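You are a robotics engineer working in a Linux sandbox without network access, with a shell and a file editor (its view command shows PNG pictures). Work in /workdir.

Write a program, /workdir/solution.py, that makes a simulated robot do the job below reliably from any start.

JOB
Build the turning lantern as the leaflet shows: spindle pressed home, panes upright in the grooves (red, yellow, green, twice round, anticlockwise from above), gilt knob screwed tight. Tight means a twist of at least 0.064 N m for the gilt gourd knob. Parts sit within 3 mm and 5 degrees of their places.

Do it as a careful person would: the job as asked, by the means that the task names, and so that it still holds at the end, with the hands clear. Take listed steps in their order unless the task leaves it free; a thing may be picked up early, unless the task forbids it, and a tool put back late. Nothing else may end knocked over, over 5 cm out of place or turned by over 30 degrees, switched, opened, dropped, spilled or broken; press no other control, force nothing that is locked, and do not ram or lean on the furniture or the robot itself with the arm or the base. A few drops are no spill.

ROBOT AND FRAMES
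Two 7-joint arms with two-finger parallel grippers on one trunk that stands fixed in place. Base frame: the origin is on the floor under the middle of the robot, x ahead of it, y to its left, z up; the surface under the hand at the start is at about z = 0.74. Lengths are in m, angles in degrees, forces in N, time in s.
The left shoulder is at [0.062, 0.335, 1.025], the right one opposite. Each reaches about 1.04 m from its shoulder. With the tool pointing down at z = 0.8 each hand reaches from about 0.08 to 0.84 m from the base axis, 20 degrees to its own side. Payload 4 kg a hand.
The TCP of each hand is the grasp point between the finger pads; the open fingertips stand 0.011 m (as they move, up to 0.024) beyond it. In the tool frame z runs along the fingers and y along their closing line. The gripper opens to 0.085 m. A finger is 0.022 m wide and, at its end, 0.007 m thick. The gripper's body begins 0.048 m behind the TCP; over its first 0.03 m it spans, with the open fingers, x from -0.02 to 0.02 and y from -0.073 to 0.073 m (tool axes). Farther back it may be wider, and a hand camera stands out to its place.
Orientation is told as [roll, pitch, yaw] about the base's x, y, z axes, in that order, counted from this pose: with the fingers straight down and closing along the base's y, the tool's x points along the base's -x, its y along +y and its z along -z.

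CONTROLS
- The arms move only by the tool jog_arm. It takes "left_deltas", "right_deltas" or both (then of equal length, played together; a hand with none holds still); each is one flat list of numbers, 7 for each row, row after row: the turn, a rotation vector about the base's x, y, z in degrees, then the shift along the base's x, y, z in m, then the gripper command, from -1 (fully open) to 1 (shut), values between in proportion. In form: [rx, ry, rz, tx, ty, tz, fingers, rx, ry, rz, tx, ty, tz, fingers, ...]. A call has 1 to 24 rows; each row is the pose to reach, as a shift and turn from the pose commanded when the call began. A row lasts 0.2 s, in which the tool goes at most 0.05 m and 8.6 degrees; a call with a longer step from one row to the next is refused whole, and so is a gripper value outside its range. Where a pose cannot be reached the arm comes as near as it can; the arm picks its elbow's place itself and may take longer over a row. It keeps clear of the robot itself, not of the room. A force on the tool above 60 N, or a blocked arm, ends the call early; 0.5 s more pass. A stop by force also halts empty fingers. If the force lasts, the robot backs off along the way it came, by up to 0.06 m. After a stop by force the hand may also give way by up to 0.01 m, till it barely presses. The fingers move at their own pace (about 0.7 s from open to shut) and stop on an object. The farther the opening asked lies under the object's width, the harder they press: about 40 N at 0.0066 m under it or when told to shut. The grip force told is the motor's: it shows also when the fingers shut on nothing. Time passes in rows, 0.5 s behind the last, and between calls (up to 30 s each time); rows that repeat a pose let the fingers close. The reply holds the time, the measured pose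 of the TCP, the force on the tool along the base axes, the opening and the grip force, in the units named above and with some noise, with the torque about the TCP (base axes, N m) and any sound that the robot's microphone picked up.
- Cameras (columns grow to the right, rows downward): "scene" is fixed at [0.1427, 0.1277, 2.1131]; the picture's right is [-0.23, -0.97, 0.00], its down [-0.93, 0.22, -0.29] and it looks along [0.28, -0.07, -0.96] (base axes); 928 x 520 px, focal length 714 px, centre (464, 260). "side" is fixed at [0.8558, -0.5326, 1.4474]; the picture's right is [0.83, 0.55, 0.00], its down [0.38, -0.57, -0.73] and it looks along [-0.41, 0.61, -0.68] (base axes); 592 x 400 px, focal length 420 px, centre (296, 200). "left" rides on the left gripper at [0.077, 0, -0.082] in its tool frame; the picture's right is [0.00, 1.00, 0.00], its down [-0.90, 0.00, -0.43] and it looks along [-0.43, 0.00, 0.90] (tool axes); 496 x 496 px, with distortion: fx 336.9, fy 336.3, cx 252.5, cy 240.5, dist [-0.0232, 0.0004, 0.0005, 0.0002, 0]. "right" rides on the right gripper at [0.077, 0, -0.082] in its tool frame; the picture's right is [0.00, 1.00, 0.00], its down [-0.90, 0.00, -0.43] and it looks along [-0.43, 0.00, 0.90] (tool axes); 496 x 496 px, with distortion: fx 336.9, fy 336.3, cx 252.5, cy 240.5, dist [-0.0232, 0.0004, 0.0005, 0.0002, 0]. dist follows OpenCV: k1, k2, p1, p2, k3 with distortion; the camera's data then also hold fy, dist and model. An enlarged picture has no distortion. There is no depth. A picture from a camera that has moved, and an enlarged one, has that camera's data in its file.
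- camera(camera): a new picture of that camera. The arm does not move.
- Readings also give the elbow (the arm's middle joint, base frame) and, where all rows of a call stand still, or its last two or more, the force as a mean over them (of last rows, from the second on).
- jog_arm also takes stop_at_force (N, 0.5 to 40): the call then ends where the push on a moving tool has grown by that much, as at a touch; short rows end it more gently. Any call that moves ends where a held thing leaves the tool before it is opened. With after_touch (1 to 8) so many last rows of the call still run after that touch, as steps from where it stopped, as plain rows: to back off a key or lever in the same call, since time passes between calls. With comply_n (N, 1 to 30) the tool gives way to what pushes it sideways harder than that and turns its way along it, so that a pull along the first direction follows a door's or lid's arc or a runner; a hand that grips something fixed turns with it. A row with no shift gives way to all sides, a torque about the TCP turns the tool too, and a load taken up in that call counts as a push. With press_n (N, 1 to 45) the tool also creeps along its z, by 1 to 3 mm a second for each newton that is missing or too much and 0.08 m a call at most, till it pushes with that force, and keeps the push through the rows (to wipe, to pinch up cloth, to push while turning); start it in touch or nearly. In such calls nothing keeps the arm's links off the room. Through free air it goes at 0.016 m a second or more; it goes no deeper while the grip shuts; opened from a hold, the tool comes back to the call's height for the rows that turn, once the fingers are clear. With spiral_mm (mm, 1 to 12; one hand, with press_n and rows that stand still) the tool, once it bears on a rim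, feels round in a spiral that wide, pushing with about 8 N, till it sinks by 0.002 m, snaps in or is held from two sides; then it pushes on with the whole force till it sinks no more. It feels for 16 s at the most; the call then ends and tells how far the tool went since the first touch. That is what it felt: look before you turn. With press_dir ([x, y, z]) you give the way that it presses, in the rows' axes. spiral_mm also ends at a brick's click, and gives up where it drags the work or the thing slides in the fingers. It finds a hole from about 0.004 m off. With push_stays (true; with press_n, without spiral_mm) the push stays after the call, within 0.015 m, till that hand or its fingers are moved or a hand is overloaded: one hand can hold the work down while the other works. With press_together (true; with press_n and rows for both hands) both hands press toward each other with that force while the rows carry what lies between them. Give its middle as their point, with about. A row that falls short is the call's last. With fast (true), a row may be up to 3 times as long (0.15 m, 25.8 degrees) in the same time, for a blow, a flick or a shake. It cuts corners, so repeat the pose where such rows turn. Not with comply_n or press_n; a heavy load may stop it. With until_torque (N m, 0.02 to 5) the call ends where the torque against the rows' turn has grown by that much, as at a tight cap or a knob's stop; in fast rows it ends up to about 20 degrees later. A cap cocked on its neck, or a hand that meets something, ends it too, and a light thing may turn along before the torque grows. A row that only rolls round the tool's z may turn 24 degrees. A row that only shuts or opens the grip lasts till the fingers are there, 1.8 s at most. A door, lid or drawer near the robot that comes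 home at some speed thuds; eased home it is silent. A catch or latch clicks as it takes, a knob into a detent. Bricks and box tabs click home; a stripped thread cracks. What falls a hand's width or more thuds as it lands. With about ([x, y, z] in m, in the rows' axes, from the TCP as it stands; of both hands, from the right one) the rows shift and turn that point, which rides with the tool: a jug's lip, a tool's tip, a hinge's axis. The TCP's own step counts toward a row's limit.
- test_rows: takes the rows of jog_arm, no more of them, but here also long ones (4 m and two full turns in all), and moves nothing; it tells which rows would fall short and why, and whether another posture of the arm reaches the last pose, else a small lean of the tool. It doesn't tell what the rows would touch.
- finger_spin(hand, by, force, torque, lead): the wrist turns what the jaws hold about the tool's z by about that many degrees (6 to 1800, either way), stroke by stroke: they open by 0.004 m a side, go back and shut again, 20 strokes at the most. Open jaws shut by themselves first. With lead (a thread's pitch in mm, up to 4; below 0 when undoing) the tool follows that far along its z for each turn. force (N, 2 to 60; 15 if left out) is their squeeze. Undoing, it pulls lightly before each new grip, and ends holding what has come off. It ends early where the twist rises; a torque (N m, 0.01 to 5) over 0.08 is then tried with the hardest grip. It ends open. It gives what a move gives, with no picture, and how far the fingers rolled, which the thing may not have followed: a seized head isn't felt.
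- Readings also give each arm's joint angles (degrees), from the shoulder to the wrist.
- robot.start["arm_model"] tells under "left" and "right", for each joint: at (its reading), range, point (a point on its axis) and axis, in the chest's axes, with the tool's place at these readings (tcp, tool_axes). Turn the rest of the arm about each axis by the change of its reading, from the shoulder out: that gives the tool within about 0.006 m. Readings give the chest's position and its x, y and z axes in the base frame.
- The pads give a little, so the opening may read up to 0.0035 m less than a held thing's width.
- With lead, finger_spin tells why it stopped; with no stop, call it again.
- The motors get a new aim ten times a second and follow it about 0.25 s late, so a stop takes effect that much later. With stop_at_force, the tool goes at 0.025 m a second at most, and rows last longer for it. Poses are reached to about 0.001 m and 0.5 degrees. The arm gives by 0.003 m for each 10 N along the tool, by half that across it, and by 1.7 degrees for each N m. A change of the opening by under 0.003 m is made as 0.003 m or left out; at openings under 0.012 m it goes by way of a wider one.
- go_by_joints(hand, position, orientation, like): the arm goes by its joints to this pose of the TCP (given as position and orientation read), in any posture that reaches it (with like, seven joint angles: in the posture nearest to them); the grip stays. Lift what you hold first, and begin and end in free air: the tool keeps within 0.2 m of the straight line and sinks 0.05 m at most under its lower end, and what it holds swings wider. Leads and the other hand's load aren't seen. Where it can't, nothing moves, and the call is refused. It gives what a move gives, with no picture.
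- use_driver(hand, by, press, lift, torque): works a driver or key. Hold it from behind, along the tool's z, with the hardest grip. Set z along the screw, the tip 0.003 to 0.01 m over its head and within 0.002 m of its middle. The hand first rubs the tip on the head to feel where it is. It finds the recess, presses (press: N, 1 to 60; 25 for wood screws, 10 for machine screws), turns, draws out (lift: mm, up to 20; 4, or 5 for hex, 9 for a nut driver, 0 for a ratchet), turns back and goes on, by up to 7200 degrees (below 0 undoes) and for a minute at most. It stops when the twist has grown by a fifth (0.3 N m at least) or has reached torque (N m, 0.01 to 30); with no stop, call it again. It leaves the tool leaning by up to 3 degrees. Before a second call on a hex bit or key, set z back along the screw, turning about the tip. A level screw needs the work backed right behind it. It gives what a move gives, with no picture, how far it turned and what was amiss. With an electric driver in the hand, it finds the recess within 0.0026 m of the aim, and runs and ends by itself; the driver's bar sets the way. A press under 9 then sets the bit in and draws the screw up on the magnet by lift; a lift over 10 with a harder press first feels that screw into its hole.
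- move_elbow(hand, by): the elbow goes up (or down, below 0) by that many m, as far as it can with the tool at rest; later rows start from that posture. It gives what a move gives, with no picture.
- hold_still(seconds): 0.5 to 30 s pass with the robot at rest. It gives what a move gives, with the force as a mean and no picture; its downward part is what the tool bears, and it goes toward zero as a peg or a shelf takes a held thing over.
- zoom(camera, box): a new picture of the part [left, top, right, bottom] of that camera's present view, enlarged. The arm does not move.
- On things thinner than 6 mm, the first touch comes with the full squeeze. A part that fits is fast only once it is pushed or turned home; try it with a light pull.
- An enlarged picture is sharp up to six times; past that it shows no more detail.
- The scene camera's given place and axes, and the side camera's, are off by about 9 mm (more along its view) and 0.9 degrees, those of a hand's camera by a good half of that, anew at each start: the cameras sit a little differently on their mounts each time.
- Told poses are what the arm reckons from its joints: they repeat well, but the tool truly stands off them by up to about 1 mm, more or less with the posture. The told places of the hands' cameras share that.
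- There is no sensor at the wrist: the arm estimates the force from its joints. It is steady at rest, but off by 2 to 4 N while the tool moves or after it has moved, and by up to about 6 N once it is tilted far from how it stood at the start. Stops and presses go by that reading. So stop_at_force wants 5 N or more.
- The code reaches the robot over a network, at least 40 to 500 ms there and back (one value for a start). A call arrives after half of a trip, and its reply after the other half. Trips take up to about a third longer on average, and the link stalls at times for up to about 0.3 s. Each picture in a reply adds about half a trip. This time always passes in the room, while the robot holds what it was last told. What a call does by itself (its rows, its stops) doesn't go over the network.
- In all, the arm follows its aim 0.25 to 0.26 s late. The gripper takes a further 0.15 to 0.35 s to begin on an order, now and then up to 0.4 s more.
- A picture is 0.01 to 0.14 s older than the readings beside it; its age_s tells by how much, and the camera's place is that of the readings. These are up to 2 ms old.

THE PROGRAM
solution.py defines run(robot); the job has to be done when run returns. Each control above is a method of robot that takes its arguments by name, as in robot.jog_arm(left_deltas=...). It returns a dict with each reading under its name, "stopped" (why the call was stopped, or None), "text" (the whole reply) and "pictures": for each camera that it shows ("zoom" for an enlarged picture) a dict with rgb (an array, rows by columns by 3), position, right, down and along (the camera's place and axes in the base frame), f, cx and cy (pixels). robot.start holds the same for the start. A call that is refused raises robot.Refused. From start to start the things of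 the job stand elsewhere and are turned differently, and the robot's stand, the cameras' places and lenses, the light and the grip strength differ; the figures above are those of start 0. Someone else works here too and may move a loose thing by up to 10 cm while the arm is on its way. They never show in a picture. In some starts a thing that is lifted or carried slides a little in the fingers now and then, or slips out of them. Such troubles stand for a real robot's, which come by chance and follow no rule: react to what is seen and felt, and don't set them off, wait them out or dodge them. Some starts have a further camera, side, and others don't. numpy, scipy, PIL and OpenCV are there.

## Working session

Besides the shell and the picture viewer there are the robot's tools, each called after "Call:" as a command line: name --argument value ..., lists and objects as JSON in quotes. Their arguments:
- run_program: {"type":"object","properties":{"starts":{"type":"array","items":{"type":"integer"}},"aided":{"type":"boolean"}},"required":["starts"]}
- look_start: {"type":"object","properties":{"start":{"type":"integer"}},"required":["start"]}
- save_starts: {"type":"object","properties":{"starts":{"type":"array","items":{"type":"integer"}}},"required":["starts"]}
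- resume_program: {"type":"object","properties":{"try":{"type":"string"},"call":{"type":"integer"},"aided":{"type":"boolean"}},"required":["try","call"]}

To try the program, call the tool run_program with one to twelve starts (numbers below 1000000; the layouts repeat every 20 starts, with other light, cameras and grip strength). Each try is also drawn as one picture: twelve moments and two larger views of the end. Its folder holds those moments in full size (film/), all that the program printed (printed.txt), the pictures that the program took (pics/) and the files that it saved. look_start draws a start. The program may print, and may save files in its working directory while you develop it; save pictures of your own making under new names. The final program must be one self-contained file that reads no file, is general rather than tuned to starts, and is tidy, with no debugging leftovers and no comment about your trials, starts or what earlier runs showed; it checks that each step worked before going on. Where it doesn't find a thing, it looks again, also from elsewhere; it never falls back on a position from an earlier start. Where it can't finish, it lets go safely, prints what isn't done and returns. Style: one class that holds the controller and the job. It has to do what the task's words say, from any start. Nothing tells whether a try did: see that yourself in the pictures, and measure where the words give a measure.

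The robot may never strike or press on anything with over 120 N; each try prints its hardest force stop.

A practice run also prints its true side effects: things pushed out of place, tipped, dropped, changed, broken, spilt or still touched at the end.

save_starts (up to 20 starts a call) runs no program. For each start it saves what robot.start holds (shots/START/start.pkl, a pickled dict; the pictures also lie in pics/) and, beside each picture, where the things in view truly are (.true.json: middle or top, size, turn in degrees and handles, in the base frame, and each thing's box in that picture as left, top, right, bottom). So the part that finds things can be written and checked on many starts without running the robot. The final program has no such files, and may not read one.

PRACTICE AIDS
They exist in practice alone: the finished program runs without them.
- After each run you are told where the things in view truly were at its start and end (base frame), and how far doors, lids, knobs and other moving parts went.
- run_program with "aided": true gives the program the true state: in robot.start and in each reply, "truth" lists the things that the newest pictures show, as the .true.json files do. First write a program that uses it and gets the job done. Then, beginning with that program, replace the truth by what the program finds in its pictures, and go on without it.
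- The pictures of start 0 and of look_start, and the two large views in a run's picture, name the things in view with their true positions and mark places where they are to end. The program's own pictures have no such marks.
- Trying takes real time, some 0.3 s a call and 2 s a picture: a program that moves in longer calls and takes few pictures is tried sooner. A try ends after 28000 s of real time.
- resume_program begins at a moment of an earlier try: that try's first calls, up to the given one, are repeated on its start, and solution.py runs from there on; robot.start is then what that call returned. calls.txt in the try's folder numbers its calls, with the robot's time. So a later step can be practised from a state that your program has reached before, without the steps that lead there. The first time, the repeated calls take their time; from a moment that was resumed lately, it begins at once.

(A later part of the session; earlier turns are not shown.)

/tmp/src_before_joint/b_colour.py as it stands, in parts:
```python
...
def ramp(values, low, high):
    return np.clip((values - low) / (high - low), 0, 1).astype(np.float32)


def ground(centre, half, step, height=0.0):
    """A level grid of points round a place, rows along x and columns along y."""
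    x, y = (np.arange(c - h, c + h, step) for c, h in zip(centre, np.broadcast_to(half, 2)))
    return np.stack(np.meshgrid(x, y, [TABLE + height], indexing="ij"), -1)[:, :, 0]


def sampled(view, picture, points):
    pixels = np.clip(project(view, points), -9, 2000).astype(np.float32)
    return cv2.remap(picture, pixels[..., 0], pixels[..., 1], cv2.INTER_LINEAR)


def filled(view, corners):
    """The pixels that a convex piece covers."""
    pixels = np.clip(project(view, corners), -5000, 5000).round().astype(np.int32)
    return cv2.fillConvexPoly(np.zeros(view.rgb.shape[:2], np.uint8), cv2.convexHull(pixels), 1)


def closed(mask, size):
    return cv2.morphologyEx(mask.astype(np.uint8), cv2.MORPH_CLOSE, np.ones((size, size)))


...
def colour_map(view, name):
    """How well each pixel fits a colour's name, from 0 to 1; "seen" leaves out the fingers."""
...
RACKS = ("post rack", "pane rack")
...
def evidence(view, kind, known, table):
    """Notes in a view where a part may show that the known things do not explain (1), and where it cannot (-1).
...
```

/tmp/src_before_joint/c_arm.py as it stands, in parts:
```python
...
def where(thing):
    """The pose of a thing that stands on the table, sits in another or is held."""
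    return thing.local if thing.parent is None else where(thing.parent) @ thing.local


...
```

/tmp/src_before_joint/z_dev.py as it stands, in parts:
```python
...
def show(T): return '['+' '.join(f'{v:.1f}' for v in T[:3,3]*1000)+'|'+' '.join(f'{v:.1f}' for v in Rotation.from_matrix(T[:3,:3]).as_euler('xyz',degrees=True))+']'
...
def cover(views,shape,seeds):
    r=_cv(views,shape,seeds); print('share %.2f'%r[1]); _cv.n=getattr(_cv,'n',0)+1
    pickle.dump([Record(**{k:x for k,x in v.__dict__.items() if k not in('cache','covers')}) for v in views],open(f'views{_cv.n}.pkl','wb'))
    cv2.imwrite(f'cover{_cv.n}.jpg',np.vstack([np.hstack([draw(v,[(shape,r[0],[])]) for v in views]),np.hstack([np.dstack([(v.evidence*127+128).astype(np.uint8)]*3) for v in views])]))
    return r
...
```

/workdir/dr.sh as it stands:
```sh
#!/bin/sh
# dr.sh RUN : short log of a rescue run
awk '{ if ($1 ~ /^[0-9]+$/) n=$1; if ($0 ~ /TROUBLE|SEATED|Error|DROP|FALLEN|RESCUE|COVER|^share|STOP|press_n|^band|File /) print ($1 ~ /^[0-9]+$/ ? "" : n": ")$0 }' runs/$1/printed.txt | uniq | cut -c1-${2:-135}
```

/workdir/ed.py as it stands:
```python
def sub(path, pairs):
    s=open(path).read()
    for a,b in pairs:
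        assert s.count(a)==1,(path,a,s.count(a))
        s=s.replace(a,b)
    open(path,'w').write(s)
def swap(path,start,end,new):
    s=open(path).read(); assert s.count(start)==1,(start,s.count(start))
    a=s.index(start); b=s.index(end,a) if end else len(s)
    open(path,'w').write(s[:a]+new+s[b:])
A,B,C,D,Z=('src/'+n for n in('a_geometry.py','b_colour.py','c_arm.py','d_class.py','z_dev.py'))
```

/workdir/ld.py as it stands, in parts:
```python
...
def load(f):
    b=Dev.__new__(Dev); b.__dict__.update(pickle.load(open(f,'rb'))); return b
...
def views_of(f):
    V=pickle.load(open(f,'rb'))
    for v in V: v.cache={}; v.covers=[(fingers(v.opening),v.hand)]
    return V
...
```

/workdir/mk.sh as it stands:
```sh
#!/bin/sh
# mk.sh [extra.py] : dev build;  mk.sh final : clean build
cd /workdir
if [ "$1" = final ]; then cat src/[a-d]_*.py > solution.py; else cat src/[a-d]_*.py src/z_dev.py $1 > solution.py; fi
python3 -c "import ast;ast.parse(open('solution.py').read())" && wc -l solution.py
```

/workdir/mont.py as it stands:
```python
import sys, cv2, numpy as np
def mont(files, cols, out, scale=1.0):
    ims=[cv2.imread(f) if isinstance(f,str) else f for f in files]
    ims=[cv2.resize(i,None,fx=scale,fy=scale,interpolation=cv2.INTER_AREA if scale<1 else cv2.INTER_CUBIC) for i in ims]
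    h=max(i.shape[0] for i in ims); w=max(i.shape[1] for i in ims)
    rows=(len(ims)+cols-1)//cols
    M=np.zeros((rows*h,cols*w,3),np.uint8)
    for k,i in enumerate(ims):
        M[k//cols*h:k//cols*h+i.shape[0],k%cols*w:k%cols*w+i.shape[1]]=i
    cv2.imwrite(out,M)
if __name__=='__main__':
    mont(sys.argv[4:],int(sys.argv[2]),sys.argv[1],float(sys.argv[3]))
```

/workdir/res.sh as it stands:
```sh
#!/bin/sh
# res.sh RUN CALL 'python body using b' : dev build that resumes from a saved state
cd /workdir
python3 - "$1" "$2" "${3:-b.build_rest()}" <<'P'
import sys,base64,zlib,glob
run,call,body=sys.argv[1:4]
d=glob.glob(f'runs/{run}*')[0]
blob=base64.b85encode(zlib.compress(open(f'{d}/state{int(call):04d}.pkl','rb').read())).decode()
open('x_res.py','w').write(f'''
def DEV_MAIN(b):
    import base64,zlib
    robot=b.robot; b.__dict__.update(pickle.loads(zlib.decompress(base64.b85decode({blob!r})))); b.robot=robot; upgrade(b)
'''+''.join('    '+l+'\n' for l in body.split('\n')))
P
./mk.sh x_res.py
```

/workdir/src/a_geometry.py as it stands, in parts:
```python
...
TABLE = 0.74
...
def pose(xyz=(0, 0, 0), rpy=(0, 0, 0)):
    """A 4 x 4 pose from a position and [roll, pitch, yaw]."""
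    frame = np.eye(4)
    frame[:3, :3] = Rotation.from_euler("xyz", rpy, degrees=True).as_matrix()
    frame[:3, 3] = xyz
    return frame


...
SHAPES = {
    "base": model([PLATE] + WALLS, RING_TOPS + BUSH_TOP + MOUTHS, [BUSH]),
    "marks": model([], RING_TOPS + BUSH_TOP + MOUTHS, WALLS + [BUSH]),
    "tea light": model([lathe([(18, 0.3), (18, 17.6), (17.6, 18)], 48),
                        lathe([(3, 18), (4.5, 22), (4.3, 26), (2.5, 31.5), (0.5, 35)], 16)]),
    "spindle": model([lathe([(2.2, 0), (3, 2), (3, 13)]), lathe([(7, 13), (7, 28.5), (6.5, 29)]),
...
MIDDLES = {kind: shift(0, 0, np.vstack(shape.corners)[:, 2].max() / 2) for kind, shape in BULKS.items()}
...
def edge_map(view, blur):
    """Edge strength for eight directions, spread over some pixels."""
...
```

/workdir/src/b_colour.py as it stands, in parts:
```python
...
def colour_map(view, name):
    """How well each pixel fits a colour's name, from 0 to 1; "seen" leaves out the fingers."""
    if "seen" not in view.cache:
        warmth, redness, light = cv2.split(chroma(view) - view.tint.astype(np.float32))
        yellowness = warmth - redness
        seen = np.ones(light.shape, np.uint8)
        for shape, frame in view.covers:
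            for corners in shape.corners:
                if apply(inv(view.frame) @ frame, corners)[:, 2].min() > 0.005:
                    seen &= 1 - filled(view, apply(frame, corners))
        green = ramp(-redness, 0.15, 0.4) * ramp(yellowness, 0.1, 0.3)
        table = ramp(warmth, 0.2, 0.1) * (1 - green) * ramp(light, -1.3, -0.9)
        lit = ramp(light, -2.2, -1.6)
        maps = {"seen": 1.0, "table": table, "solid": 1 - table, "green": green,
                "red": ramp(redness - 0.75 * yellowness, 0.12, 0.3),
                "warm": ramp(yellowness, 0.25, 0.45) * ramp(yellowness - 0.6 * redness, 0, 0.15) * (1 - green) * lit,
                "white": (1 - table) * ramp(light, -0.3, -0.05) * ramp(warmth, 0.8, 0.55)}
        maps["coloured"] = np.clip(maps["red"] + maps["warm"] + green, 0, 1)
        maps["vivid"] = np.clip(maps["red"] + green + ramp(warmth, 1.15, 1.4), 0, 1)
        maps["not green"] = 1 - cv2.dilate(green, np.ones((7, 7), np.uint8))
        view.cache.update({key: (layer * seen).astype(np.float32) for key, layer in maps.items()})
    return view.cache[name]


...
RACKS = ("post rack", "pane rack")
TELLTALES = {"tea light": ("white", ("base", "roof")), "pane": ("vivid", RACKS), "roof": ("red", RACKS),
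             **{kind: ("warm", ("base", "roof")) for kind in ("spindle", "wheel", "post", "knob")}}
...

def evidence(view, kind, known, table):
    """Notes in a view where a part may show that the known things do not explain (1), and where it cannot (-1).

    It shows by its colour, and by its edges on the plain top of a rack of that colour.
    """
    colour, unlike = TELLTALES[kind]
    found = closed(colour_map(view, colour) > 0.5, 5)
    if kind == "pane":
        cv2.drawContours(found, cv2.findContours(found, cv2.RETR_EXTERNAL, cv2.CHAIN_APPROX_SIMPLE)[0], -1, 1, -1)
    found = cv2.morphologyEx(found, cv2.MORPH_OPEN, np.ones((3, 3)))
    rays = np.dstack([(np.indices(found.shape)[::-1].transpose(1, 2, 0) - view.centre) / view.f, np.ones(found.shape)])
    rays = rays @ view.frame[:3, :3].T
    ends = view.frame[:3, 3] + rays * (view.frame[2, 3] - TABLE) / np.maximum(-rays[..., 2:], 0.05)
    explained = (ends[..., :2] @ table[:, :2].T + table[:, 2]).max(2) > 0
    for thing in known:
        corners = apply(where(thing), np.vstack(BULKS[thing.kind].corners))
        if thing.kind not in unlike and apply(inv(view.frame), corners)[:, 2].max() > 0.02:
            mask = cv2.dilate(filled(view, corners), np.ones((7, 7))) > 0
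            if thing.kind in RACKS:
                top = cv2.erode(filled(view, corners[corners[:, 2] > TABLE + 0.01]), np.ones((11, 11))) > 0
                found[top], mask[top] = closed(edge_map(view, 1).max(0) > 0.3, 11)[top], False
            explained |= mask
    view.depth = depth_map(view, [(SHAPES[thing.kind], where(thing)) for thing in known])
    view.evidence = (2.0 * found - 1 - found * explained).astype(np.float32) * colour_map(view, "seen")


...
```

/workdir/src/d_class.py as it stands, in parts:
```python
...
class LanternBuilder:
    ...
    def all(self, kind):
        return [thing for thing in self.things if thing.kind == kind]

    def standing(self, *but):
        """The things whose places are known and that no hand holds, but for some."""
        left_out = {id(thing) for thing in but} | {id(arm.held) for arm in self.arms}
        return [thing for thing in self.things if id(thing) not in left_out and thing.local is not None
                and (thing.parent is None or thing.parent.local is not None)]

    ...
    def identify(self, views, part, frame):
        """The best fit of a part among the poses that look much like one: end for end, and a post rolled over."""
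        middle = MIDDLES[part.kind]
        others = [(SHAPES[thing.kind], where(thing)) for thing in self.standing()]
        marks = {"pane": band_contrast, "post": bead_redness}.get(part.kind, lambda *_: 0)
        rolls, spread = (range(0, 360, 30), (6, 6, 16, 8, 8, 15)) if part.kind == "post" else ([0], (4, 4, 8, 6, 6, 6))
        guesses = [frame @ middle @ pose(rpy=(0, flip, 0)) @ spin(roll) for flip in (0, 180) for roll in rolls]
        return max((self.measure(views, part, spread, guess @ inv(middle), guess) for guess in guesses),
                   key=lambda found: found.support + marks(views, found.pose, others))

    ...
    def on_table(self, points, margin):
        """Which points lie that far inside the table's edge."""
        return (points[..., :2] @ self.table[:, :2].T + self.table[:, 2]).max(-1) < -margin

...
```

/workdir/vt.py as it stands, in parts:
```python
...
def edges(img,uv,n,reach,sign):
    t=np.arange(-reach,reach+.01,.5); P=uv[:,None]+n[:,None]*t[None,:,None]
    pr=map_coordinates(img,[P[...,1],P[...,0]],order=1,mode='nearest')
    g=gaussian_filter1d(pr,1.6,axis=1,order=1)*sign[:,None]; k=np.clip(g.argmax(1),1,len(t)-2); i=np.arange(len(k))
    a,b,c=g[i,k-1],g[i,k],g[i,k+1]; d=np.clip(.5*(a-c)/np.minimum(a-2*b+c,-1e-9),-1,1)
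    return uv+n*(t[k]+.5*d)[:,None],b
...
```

```bash
cd /workdir && grep -n '"vivid"' src/*.py | cut -c1-140; python3 - <<'P'
from ed import *
sub(B,[('''        maps["vivid"] = np.clip(maps["red"] + green + ramp(warmth, 1.15, 1.4), 0, 1)
''','''        maps["painted"] = np.maximum(maps["coloured"], maps["white"])
        maps["hue"] = redness - 0.45 * yellowness
'''),
('''"pane": ("vivid", RACKS)''','''"pane": ("painted", ())'''),
('''    It shows by its colour, and by its edges on the plain top of a rack of that colour.
''','''    It shows by its colour, and on the plain top of a rack of that colour by its edges or its hue.
'''),
('''    found = closed(colour_map(view, colour) > 0.5, 5)
    if kind == "pane":
        cv2.drawContours(found, cv2.findContours(found, cv2.RETR_EXTERNAL, cv2.CHAIN_APPROX_SIMPLE)[0], -1, 1, -1)
    found = cv2.morphologyEx(found, cv2.MORPH_OPEN, np.ones((3, 3)))
''','''    found = cv2.morphologyEx(closed(colour_map(view, colour) > 0.5, 5), cv2.MORPH_OPEN, np.ones((3, 3)))
    hue = cv2.blur(colour_map(view, "hue"), (5, 5))
'''),
('''            if thing.kind in RACKS:
                top = cv2.erode(filled(view, corners[corners[:, 2] > TABLE + 0.01]), np.ones((11, 11))) > 0
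                found[top], mask[top] = closed(edge_map(view, 1).max(0) > 0.3, 11)[top], False
''','''            top = cv2.erode(filled(view, corners[corners[:, 2] > TABLE + 0.01]), np.ones((11, 11))) > 0
            wood = hue[top & (colour_map(view, "warm") > 0.5)]
            if thing.kind in RACKS and len(wood):
                odd = (edge_map(view, 1).max(0) > 0.3) | (np.abs(hue - np.median(wood)) > 0.07)
                found[top], mask[top] = closed(odd, 11)[top], False
''')])
P
./mk.sh; cat > t_ev.py <<'P'
from ld import *
import os,time,sys
os.makedirs('/tmp/w',exist_ok=True)
def go(run,state,k,kind,near=None):
    run=glob.glob(f'runs/{run}*')[0]
    b=load(f'{run}/state{state:04d}.pkl'); V=views_of(f'{run}/views{k}.pkl')
    c=[t for t in b.all(kind) if t.local is None or t.fallen]
    part=c[0] if near is None else min(c,key=lambda t:np.linalg.norm(t.last[:2,3]-near)); part.local=None
    pts=np.vstack([ground(part.last[:2,3],0.2,0.006,h) for h in np.arange(0.002,0.17,0.008)])
    votes=np.where(b.on_table(pts,0),TABLE-pts[...,2],-9.)
    for v in V:
        evidence(v,kind,b.standing(),b.table); votes+=sampled(v,cv2.blur(v.evidence,(7,7)),pts)
    seeds=pts.reshape(-1,3)[np.argsort(-votes,axis=None)[:200]]
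    os.chdir('/tmp/w'); fr,sh=S.cover(V,SHAPES[kind],seeds); b.log=lambda *a:None
    S.bead_redness=S._br; S.band_contrast=S._bc
    f=b.identify(V,part,fr); print(show(fr@MIDDLES[kind]),show(f.pose@MIDDLES[kind]),round(f.support,2)); os.chdir('/workdir')
for a in eval(sys.argv[1]): go(*a)
P
python3 t_ev.py "[('030',228,1,'pane'),('030',279,2,'pane'),('028',384,2,'post',(0.6,0.32))]"; python3 mont.py v/m.png 1 0.62 /tmp/w/cover[123].jpg
```

```text
src/b_colour.py:67:        maps["vivid"] = np.clip(maps["red"] + green + ramp(warmth, 1.15, 1.4), 0, 1)
src/b_colour.py:131:TELLTALES = {"tea light": ("white", ("base", "roof")), "pane": ("vivid", RACKS), "roof": ("red", RACKS),
2126 solution.py
share 1.01
[567.3 -246.8 759.1|-93.3 -1.2 -179.7] [564.4 -241.9 762.5|-89.9 -0.1 177.4] 0.56
share 1.77
[478.1 -371.2 743.5|-89.9 -3.6 -173.8] [478.5 -370.6 742.0|-89.9 0.7 -173.3] 0.8
share 1.12
[593.9 321.3 771.7|58.6 -69.6 114.4] [575.5 318.8 765.5|120.8 49.3 -70.9] 0.81
```

View /workdir/v/m.png

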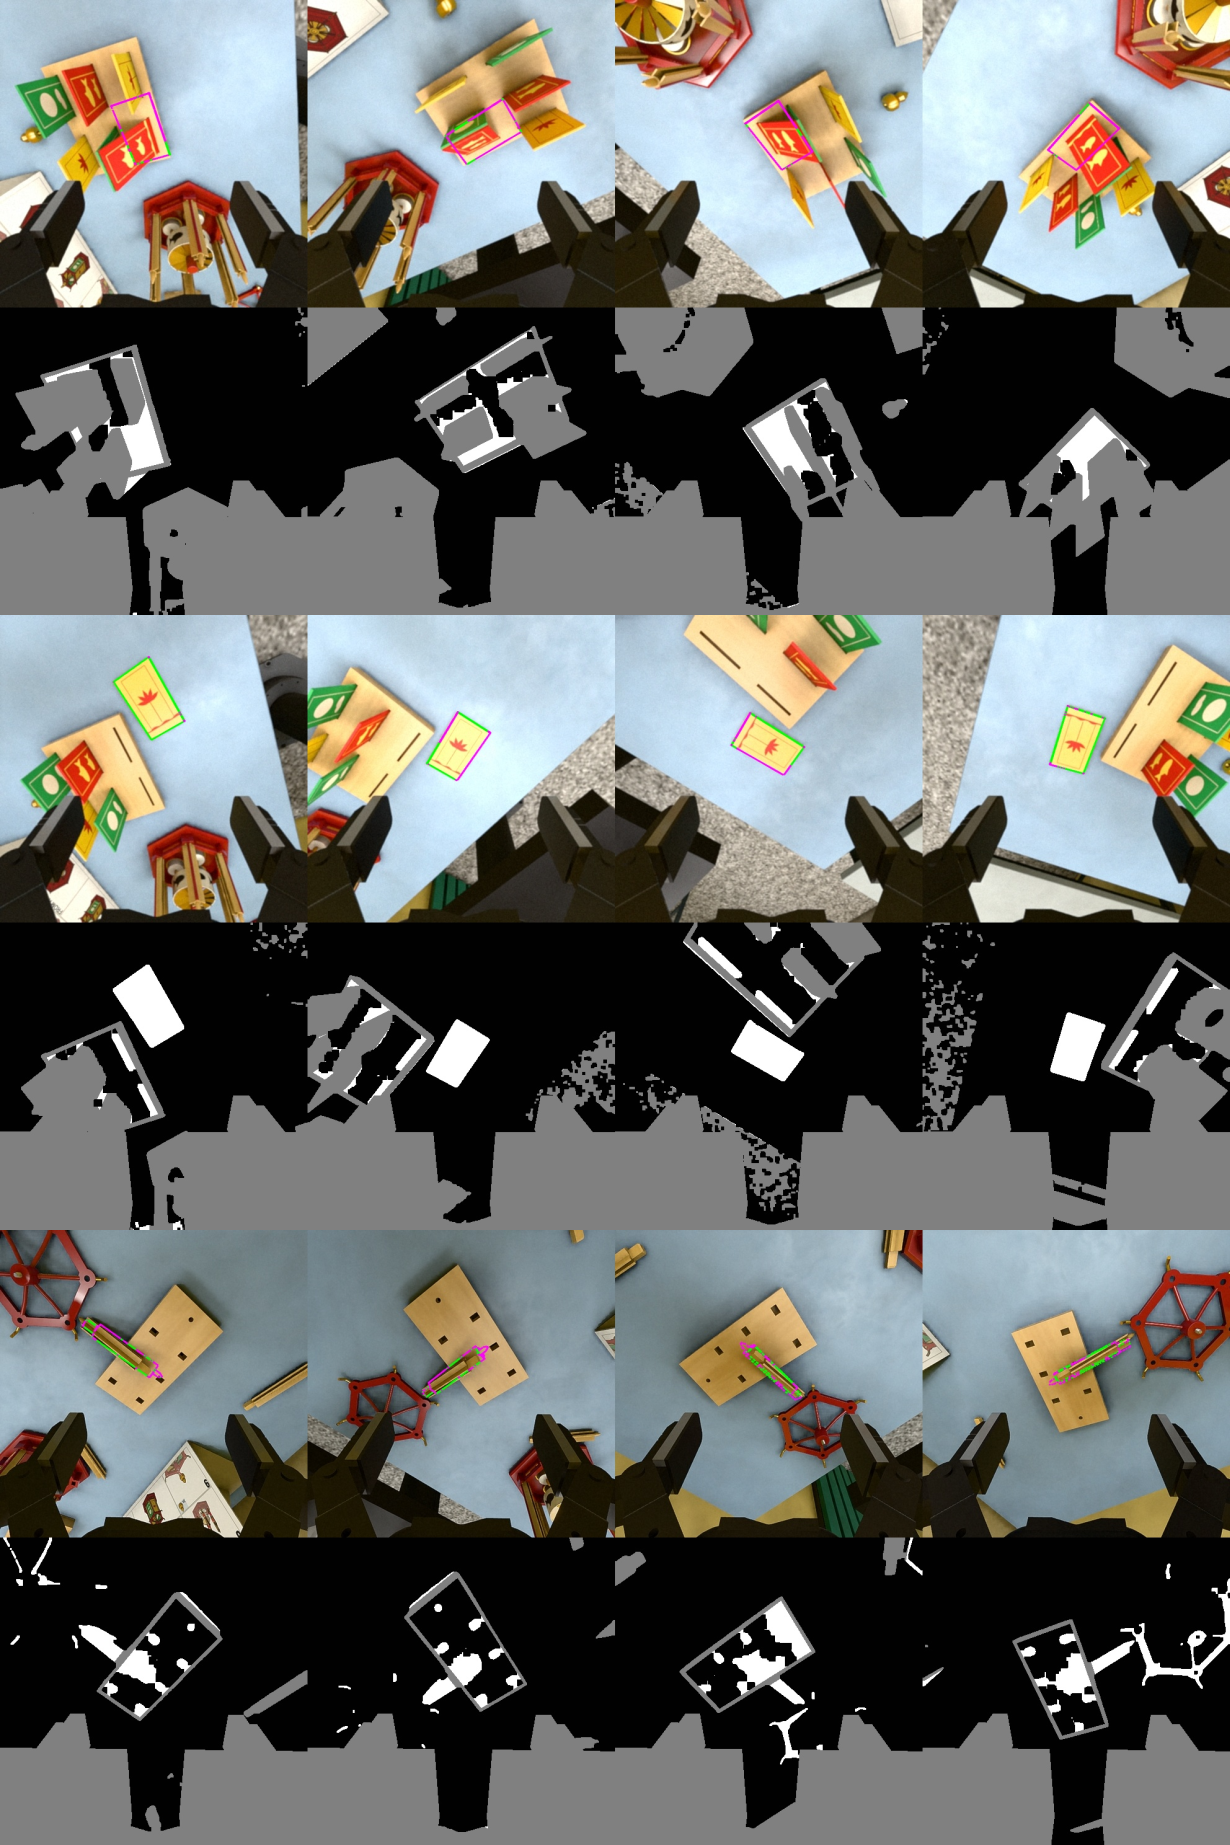

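```bash
cd /workdir && python3 - <<'P'
from ed import *
sub(B,[('''    hue = cv2.blur(colour_map(view, "hue"), (5, 5))
''',''),
('''            top = cv2.erode(filled(view, corners[corners[:, 2] > TABLE + 0.01]), np.ones((11, 11))) > 0
            wood = hue[top & (colour_map(view, "warm") > 0.5)]
            if thing.kind in RACKS and len(wood):
                odd = (edge_map(view, 1).max(0) > 0.3) | (np.abs(hue - np.median(wood)) > 0.07)
                found[top], mask[top] = closed(odd, 11)[top], False
''','''            if thing.kind in RACKS and kind == "pane":
                found[mask], mask[:] = (found & unlike_wood(view, mask))[mask], False
            elif thing.kind in RACKS:
                top = cv2.erode(filled(view, corners[corners[:, 2] > TABLE + 0.01]), np.ones((11, 11))) > 0
                found[top], mask[top] = closed(edge_map(view, 1).max(0) > 0.3, 11)[top], False
'''),
('''def evidence(view''','''def unlike_wood(view, rack):
    """The pixels that are yellower, greener or much redder than the wood that a rack's pixels show."""
    hue = cv2.blur(colour_map(view, "hue"), (3, 3))
    wood = hue[rack & (colour_map(view, "warm") > 0.5)]
    hue -= np.median(wood) if len(wood) else 0
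    return closed(cv2.morphologyEx(np.uint8((hue < -0.07) | (hue > 0.25)), cv2.MORPH_OPEN, np.ones((3, 3))), 7)


def evidence(view'''),
('''    It shows by its colour, and on the plain top of a rack of that colour by its edges or its hue.
''','''    It shows by its colour, and before a rack of that colour by its hue or its edges.
''')])
P
./mk.sh; python3 t_ev.py "[('030',228,1,'pane'),('030',279,2,'pane')]"; python3 mont.py v/m.png 1 0.62 /tmp/w/cover[12].jpg
```

```text
2133 solution.py
share 0.65
[569.9 -237.6 779.3|-120.4 16.2 -3.8] [576.1 -238.2 783.8|-58.1 -14.5 170.6] 0.18
share 1.77
[477.9 -371.0 743.4|-89.9 -3.3 -174.0] [478.5 -370.6 742.0|-89.9 0.8 -173.3] 0.8
```

View /workdir/v/m.png

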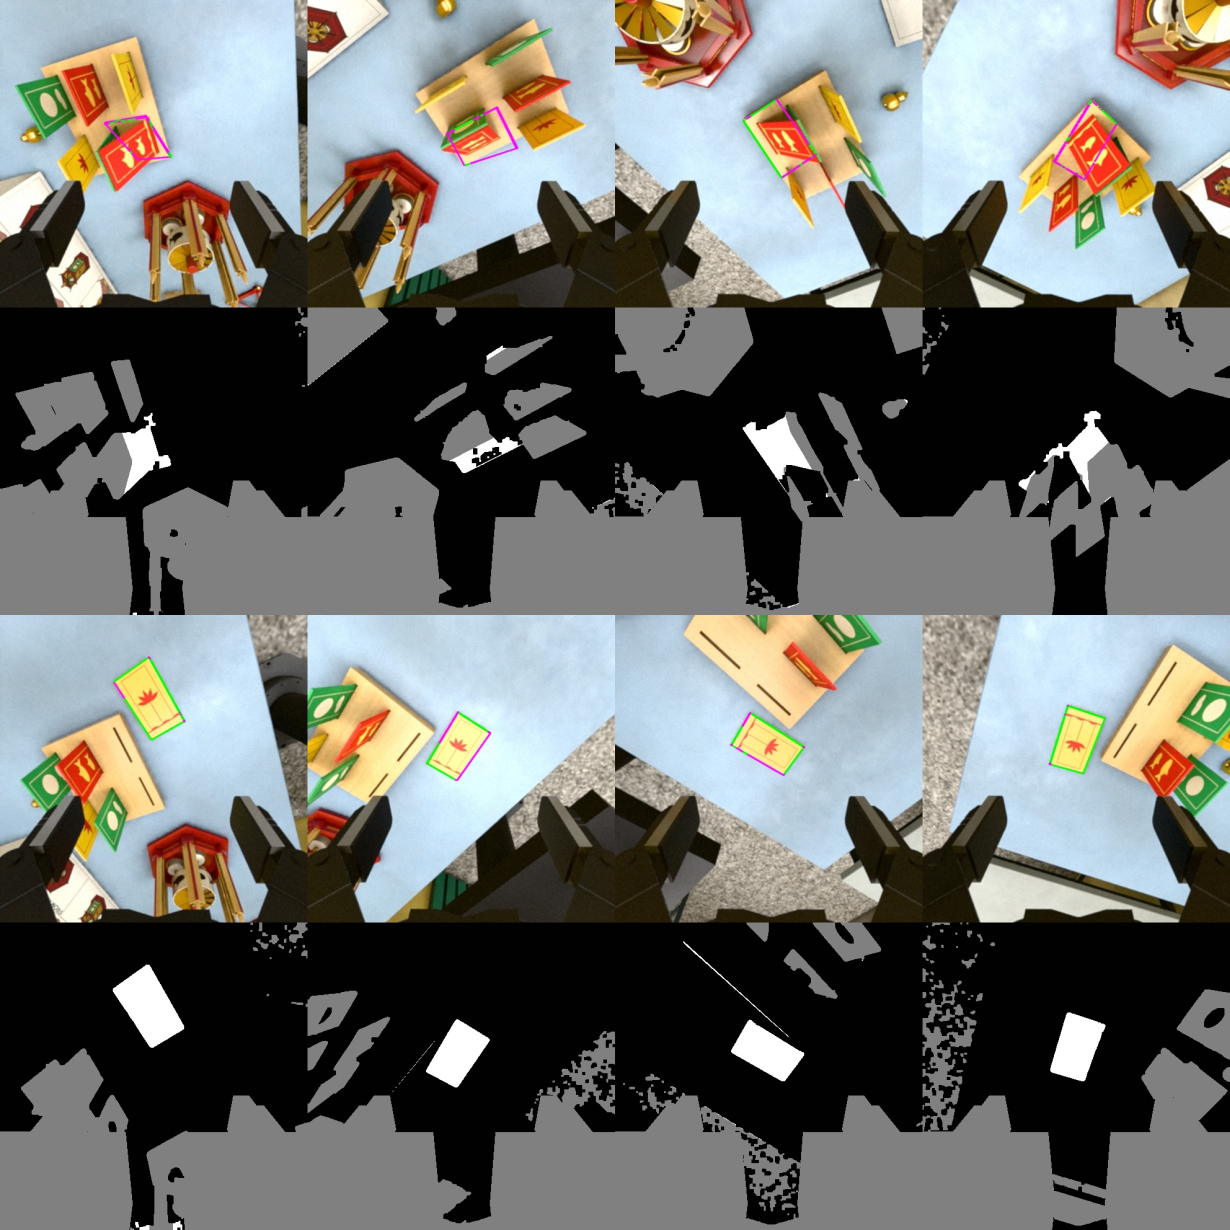

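```bash
cd /workdir && python3 - <<'P'
from ed import *
swap(B,'def unlike_wood','def evidence(view','''def unlike_wood(view, rack):
    """The pixels that are red, or yellower or greener than the wood that a rack's pixels show."""
    hue = cv2.blur(colour_map(view, "hue"), (3, 3))
    wood = hue[rack & (colour_map(view, "warm") > 0.5)]
    odd = (hue < (np.median(wood) if len(wood) else 0) - 0.07) | (colour_map(view, "red") > 0.5)
    return cv2.morphologyEx(closed(odd, 7), cv2.MORPH_OPEN, np.ones((3, 3)))


''')
P
./mk.sh; python3 t_ev.py "[('030',228,1,'pane')]"; cat > t.py <<'P'
from ld import *
V=views_of('runs/030_start43/views1.pkl')
ims=[]
for v in V:
    h=colour_map(v,'hue'); r=colour_map(v,'red')
    ims.append(np.vstack([np.dstack([np.clip(128+h*250,0,255).astype(np.uint8)]*3),np.dstack([(r*255).astype(np.uint8)]*3)]))
cv2.imwrite('/tmp/w/h.png',np.hstack(ims))
P
python3 t.py; python3 mont.py v/m.png 1 0.7 /tmp/w/cover1.jpg /tmp/w/h.png
```

```text
2133 solution.py
share 0.68
[568.4 -250.7 768.2|-68.1 13.2 -4.8] [563.6 -257.3 765.2|-97.6 0.8 177.8] 0.4
```

View /workdir/v/m.png

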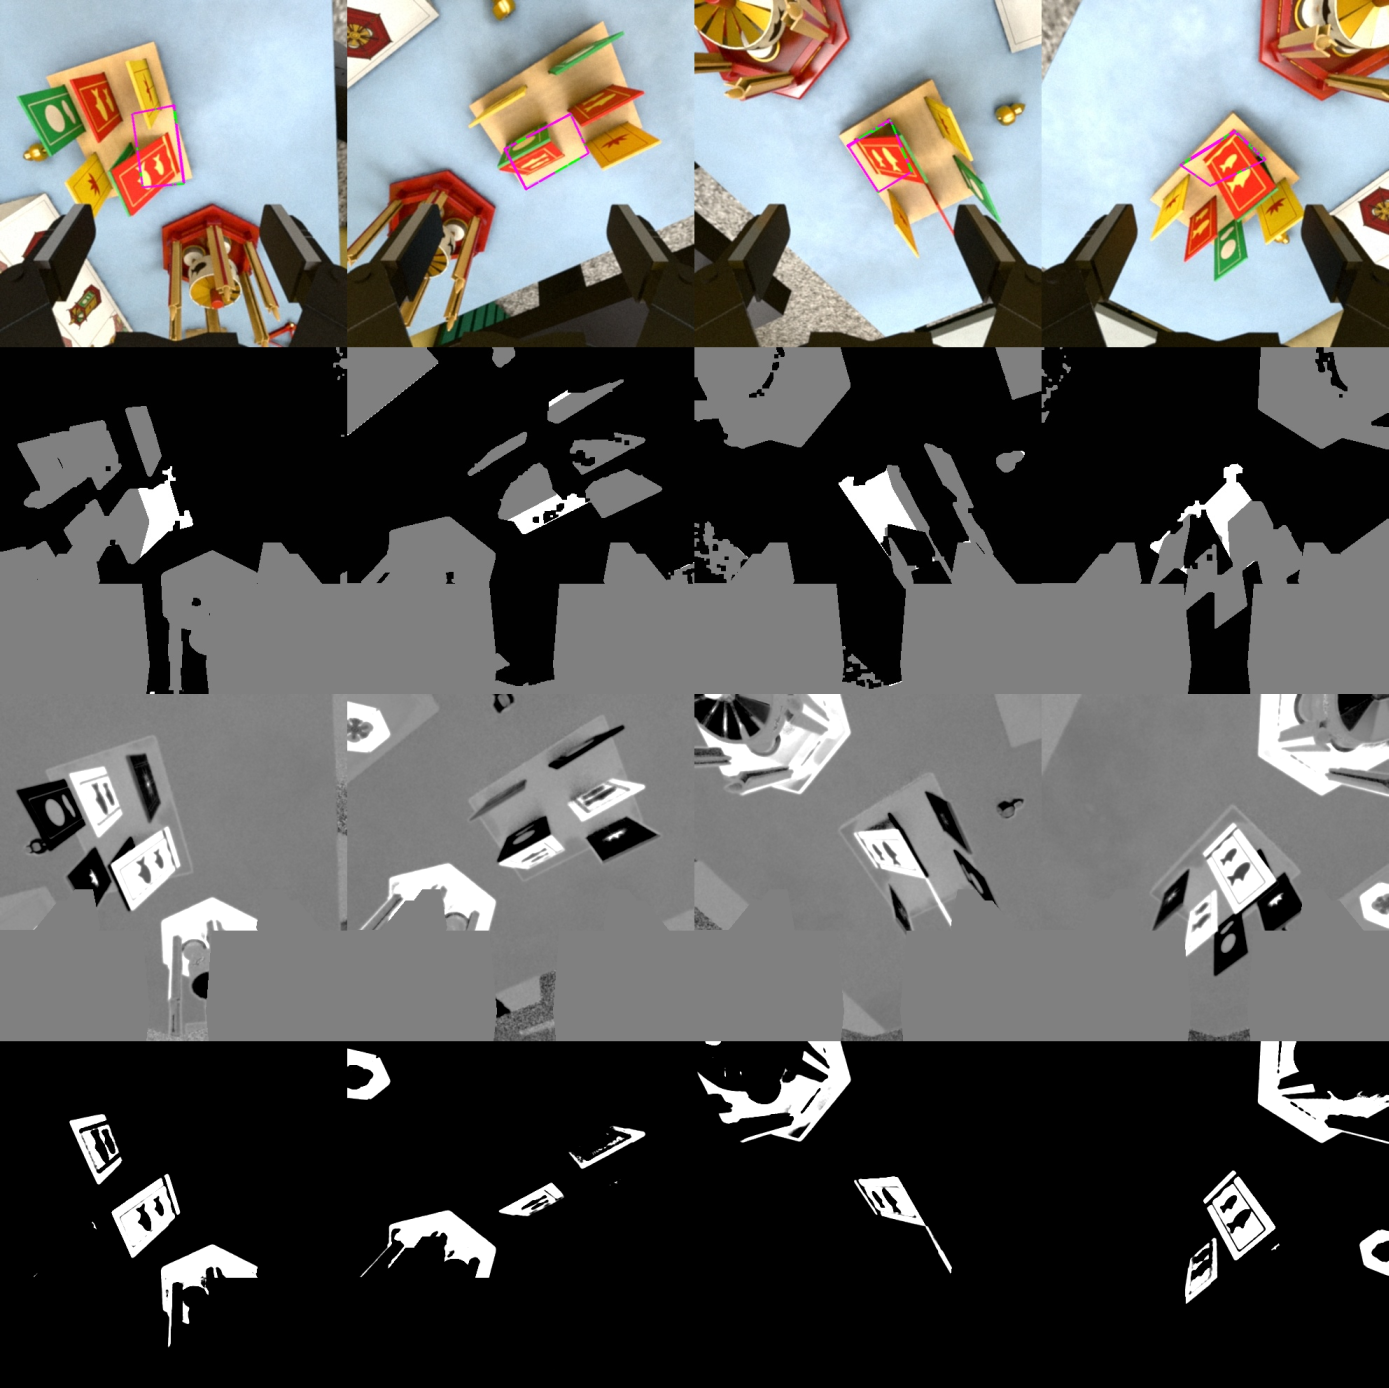

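```bash
cd /workdir && python3 - <<'P'
from ed import *
swap(B,'def unlike_wood','def evidence(view','')
sub(B,[('''        maps["hue"] = redness - 0.45 * yellowness
''','''        maps["vivid"] = np.maximum(maps["red"], ramp(0.45 * yellowness - redness, 0.04, 0.08))
'''),
('''                found[mask], mask[:] = (found & unlike_wood(view, mask))[mask], False
''','''                found[mask], mask[:] = (found & closed(colour_map(view, "vivid") > 0.5, 7))[mask], False
''')])
P
./mk.sh; python3 t_ev.py "[('030',228,1,'pane'),('030',279,2,'pane')]";  python3 mont.py v/m.png 1 0.62 /tmp/w/cover1.jpg runs/030_start43/cover1.jpg
```

```text
2125 solution.py
share 0.62
[571.7 -235.0 790.5|144.8 -2.1 -90.2] [576.2 -235.7 800.2|34.3 0.1 87.5] 0.66
share 1.77
[478.0 -371.3 743.6|-90.0 -3.7 -174.1] [478.5 -370.6 742.0|-89.9 0.7 -173.3] 0.8
```

View /workdir/v/m.png

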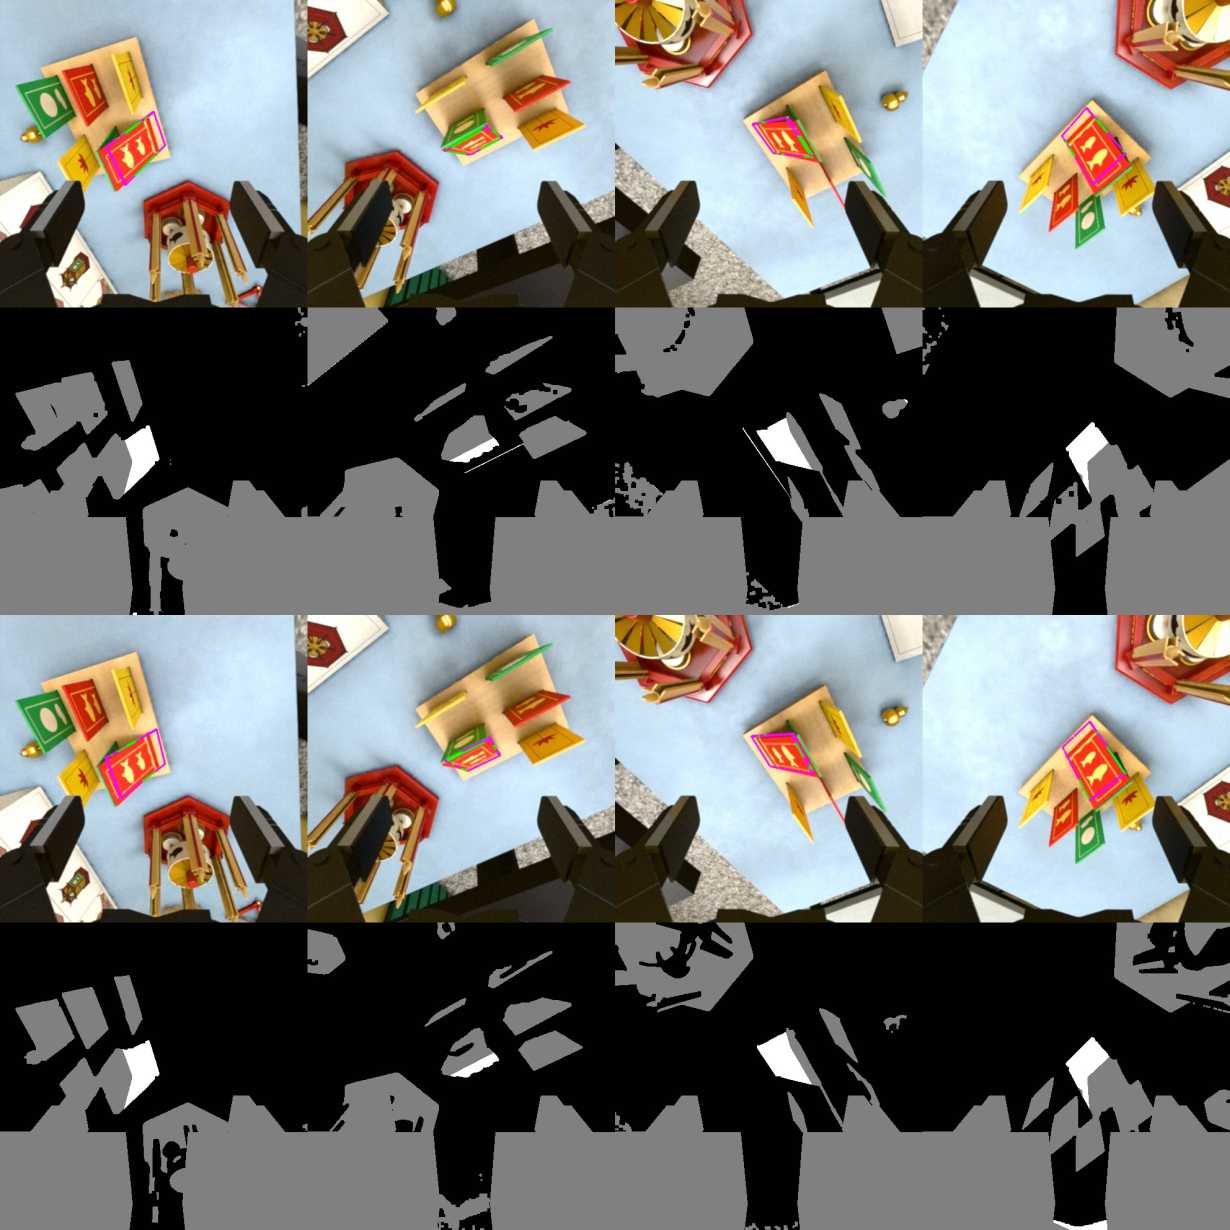

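```bash
cd /workdir && python3 - <<'P'
from ed import *
sub(D,[('''        rolls, spread = (range(0, 360, 30), (6, 6, 16, 8, 8, 15)) if part.kind == "post" else ([0], (4, 4, 8, 6, 6, 6))
''','''        rolls, spread = (range(0, 360, 30), (6, 6, 16, 8, 8, 15)) if part.kind == "post" else ([0], (6, 6, 12, 7, 7, 7))
''')])
P
./mk.sh; python3 t_ev.py "[('030',228,1,'pane'),('030',279,2,'pane')]"; ls runs/030_start43/state02[67]*; ./res.sh 030_start43 269 "b.limit=620; b.complete('pane')"
```

```text
2125 solution.py
share 0.62
[571.7 -235.0 790.5|144.8 -2.1 -90.2] [577.1 -235.7 801.8|33.9 0.1 87.5] 0.73
share 1.77
[478.0 -371.3 743.6|-90.0 -3.7 -174.1] [478.5 -370.6 742.0|-89.9 0.8 -173.3] 0.8
runs/030_start43/state0260.pkl
runs/030_start43/state0269.pkl
runs/030_start43/state0279.pkl
2130 solution.py
```

Call:
resume_program --try "030_start43" --call 269

```text
start 43: the program ran to its end; ended at 1331 s after 352 calls; force stops 0; side effects: none; picture: runs/031_start43/film.png
truly, at the start (base frame, m): lantern base middle [0.62, -0.031, 0.758], turned -108.0 degrees; battery tea light middle [0.676, 0.161, 0.757], turned 159.0 degrees; battery tea light middle [0.461, 0.055, 0.757], turned -71.0 degrees; battery tea light middle [0.403, -0.296, 0.757], turned 113.0 degrees; paper carp wheel middle [0.4, -0.079, 0.768], turned 59.0 degrees; grooved lantern post middle [0.624, 0.37, 0.818], turned -102.0 degrees; grooved lantern post middle [0.612, 0.316, 0.818], turned -102.0 degrees; grooved lantern post middle [0.601, 0.263, 0.818], turned -102.0 degrees; grooved lantern post middle [0.682, 0.357, 0.818], turned -102.0 degrees; grooved lantern post middle [0.671, 0.304, 0.818], turned -102.0 degrees; grooved lantern post middle [0.659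, 0.25, 0.818], turned -102.0 degrees; red lantern pane middle [0.552, -0.235, 0.798], turned -93.0 degrees; yellow lantern pane middle [0.548, -0.331, 0.798], turned -93.0 degrees; green lantern pane middle [0.607, -0.237, 0.798], turned -93.0 degrees; red lantern pane middle [0.603, -0.333, 0.798], turned -93.0 degrees; yellow lantern pane middle [0.662, -0.24, 0.798], turned -93.0 degrees
truly, at the end (base frame, m): lantern base middle [0.551, -0.022, 0.758], turned -108.0 degrees; battery tea light middle [0.529, -0.042, 0.772], turned 144.0 degrees; battery tea light middle [0.544, 0.006, 0.772], turned -17.0 degrees; battery tea light middle [0.58, -0.032, 0.772], turned 172.0 degrees; paper carp wheel middle [0.551, -0.022, 0.829], turned 55.0 degrees; grooved lantern post middle [0.502, 0.032, 0.828], turned 132.0 degrees; grooved lantern post middle [0.528, -0.092, 0.828], turned -108.0 degrees; grooved lantern post middle [0.479, -0.038, 0.828], turned -168.0 degrees; grooved lantern post middle [0.573, 0.047, 0.828], turned 72.0 degrees; grooved lantern post middle [0.622, -0.007, 0.828], turned 11.0 degrees; grooved lantern post middle [0.599, -0.077, 0.828], turned -47.0 degrees; red lantern pane middle [0.612, -0.042, 0.83], turned -108.0 degrees; yellow lantern pane middle [0.482, -0.371, 0.741], turned 7.0 degrees; green lantern pane middle [0.571, -0.288, 0.765], turned 1.0 degrees; red lantern pane middle [0.488, -0.002, 0.83], turned -108.0 degrees; yellow lantern pane middle [0.502, -0.065, 0.83], turned -48.0 degrees
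```

```bash
cd /workdir && ./dr.sh 031_start43 150 | grep -v "COVER\|band\|File" | head -50
```

```text
278: share 1.78
 280  576.8 FALLEN True pane yellow [478.6 -370.4 741.8|-90.3 0.6 -173.2]
 280  576.8 RESCUE 0.68 right w63.6  [-0.0 -15.8 22.0|90.0 -90.0 0.0] lean 1
 285  589.3   jog r 2  [476.3 -338.5 761.2|0.6 0.3 -83.4] w60.4 F [-1.4, -0.5, 3.1] j3 -31 j7 61 STOP  row 2 (right hand): the held thing left the too
 296  617.2 TROUBLE the pane was not handed over @ hand_over < rescue < fetch < install < install
312: share 1.76
 314  657.8 FALLEN True pane yellow [482.0 -371.2 741.8|-89.9 0.2 -173.6]
 314  657.8 RESCUE -9.17 right w63.6  [-0.0 -12.0 22.0|90.0 -90.0 0.0] lean 0
 320  672.0 DEV DROP pane 20 90 120 -8 10
 322  676.1 TROUBLE the pane slipped out of the fingers @ lose < follow < move < lift < fetch < install < install
332: share 1.76
 334  698.5 FALLEN True pane yellow [482.0 -371.1 742.1|-89.8 0.5 -173.6]
344: share 1.55
 346  725.5 FALLEN True pane green [677.4 -163.6 753.8|-90.0 -22.8 -109.0]
 346  725.5 RESCUE -9.25 right w63.6  [-0.0 -12.0 22.0|90.0 -90.0 0.0] lean 1
 346  725.5 RESCUE -9.90 right w63.6  [-0.0 -12.0 22.0|90.0 90.0 0.0] lean 23
 352  740.4 DEV DROP pane -80 20 40 12 0
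 354  744.2 TROUBLE the pane slipped out of the fingers @ lose < follow < move < lift < fetch < install < install
365: share 1.75
 367  767.4 FALLEN False pane yellow [ 0.47595512 -0.31740953]
375: share 1.67
 377  792.4 FALLEN True pane yellow [477.7 -338.4 742.8|-89.1 -0.5 7.3]
387: share 0.75
 389  818.3 FALLEN True pane red [460.6 -305.2 743.3|-90.8 3.6 91.1]
399: share 1.66
 401  844.9 FALLEN True pane green [677.3 -163.8 753.4|-89.8 -22.5 -108.9]
 401  844.9 RESCUE -9.43 right w63.6  [-0.0 -12.0 54.0|90.0 90.0 0.0] lean 1
 401  844.9 RESCUE -9.38 right w63.6  [-0.0 -12.0 22.0|90.0 -90.0 0.0] lean 4
 401  844.9 RESCUE -9.90 right w63.6  [-0.0 -12.0 22.0|90.0 90.0 0.0] lean 23
 407  860.1 DEV DROP pane 0 120 150 15 5
 409  864.5 TROUBLE the pane slipped out of the fingers @ lose < follow < move < lift < fetch < install < install
419: share 1.40
 421  886.1 FALLEN True pane yellow [482.1 -371.2 742.1|-90.5 0.2 -173.5]
431: share 1.36
 433  913.0 FALLEN True pane red [460.6 -305.3 743.0|-90.8 3.8 91.2]
443: share 1.72
 445  939.8 FALLEN True pane yellow [711.8 10.3 741.7|89.8 -0.3 -86.1]
455: share 1.67
 457  967.3 FALLEN True pane green [677.7 -163.8 753.4|-89.8 -22.5 -108.7]
 457  967.3 RESCUE -9.38 right w63.6  [-0.0 -12.0 38.0|90.0 -90.0 0.0] lean 1
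 457  967.3 RESCUE -9.39 right w63.6  [-0.0 -12.0 22.0|90.0 -90.0 0.0] lean 4
 457  967.3 RESCUE 1.03 left w63.6  [0.0 15.8 54.0|-90.0 -90.0 0.0] lean 0
 457  967.3 RESCUE -9.93 right w63.6  [-0.0 -12.0 22.0|90.0 90.0 0.0] lean 23
 457  967.3 RESCUE 1.03 left w63.6  [0.0 15.8 54.0|-90.0 -90.0 0.0] lean 0
 487 1040.5 SEATED pane 1
496: share 1.43
 498 1059.8 FALLEN True pane yellow [482.2 -371.3 741.8|-90.3 0.5 -173.5]
508: share 1.36
 510 1086.6 FALLEN True pane red [460.7 -305.7 743.3|-90.9 4.0 91.2]
520: share 1.68
```

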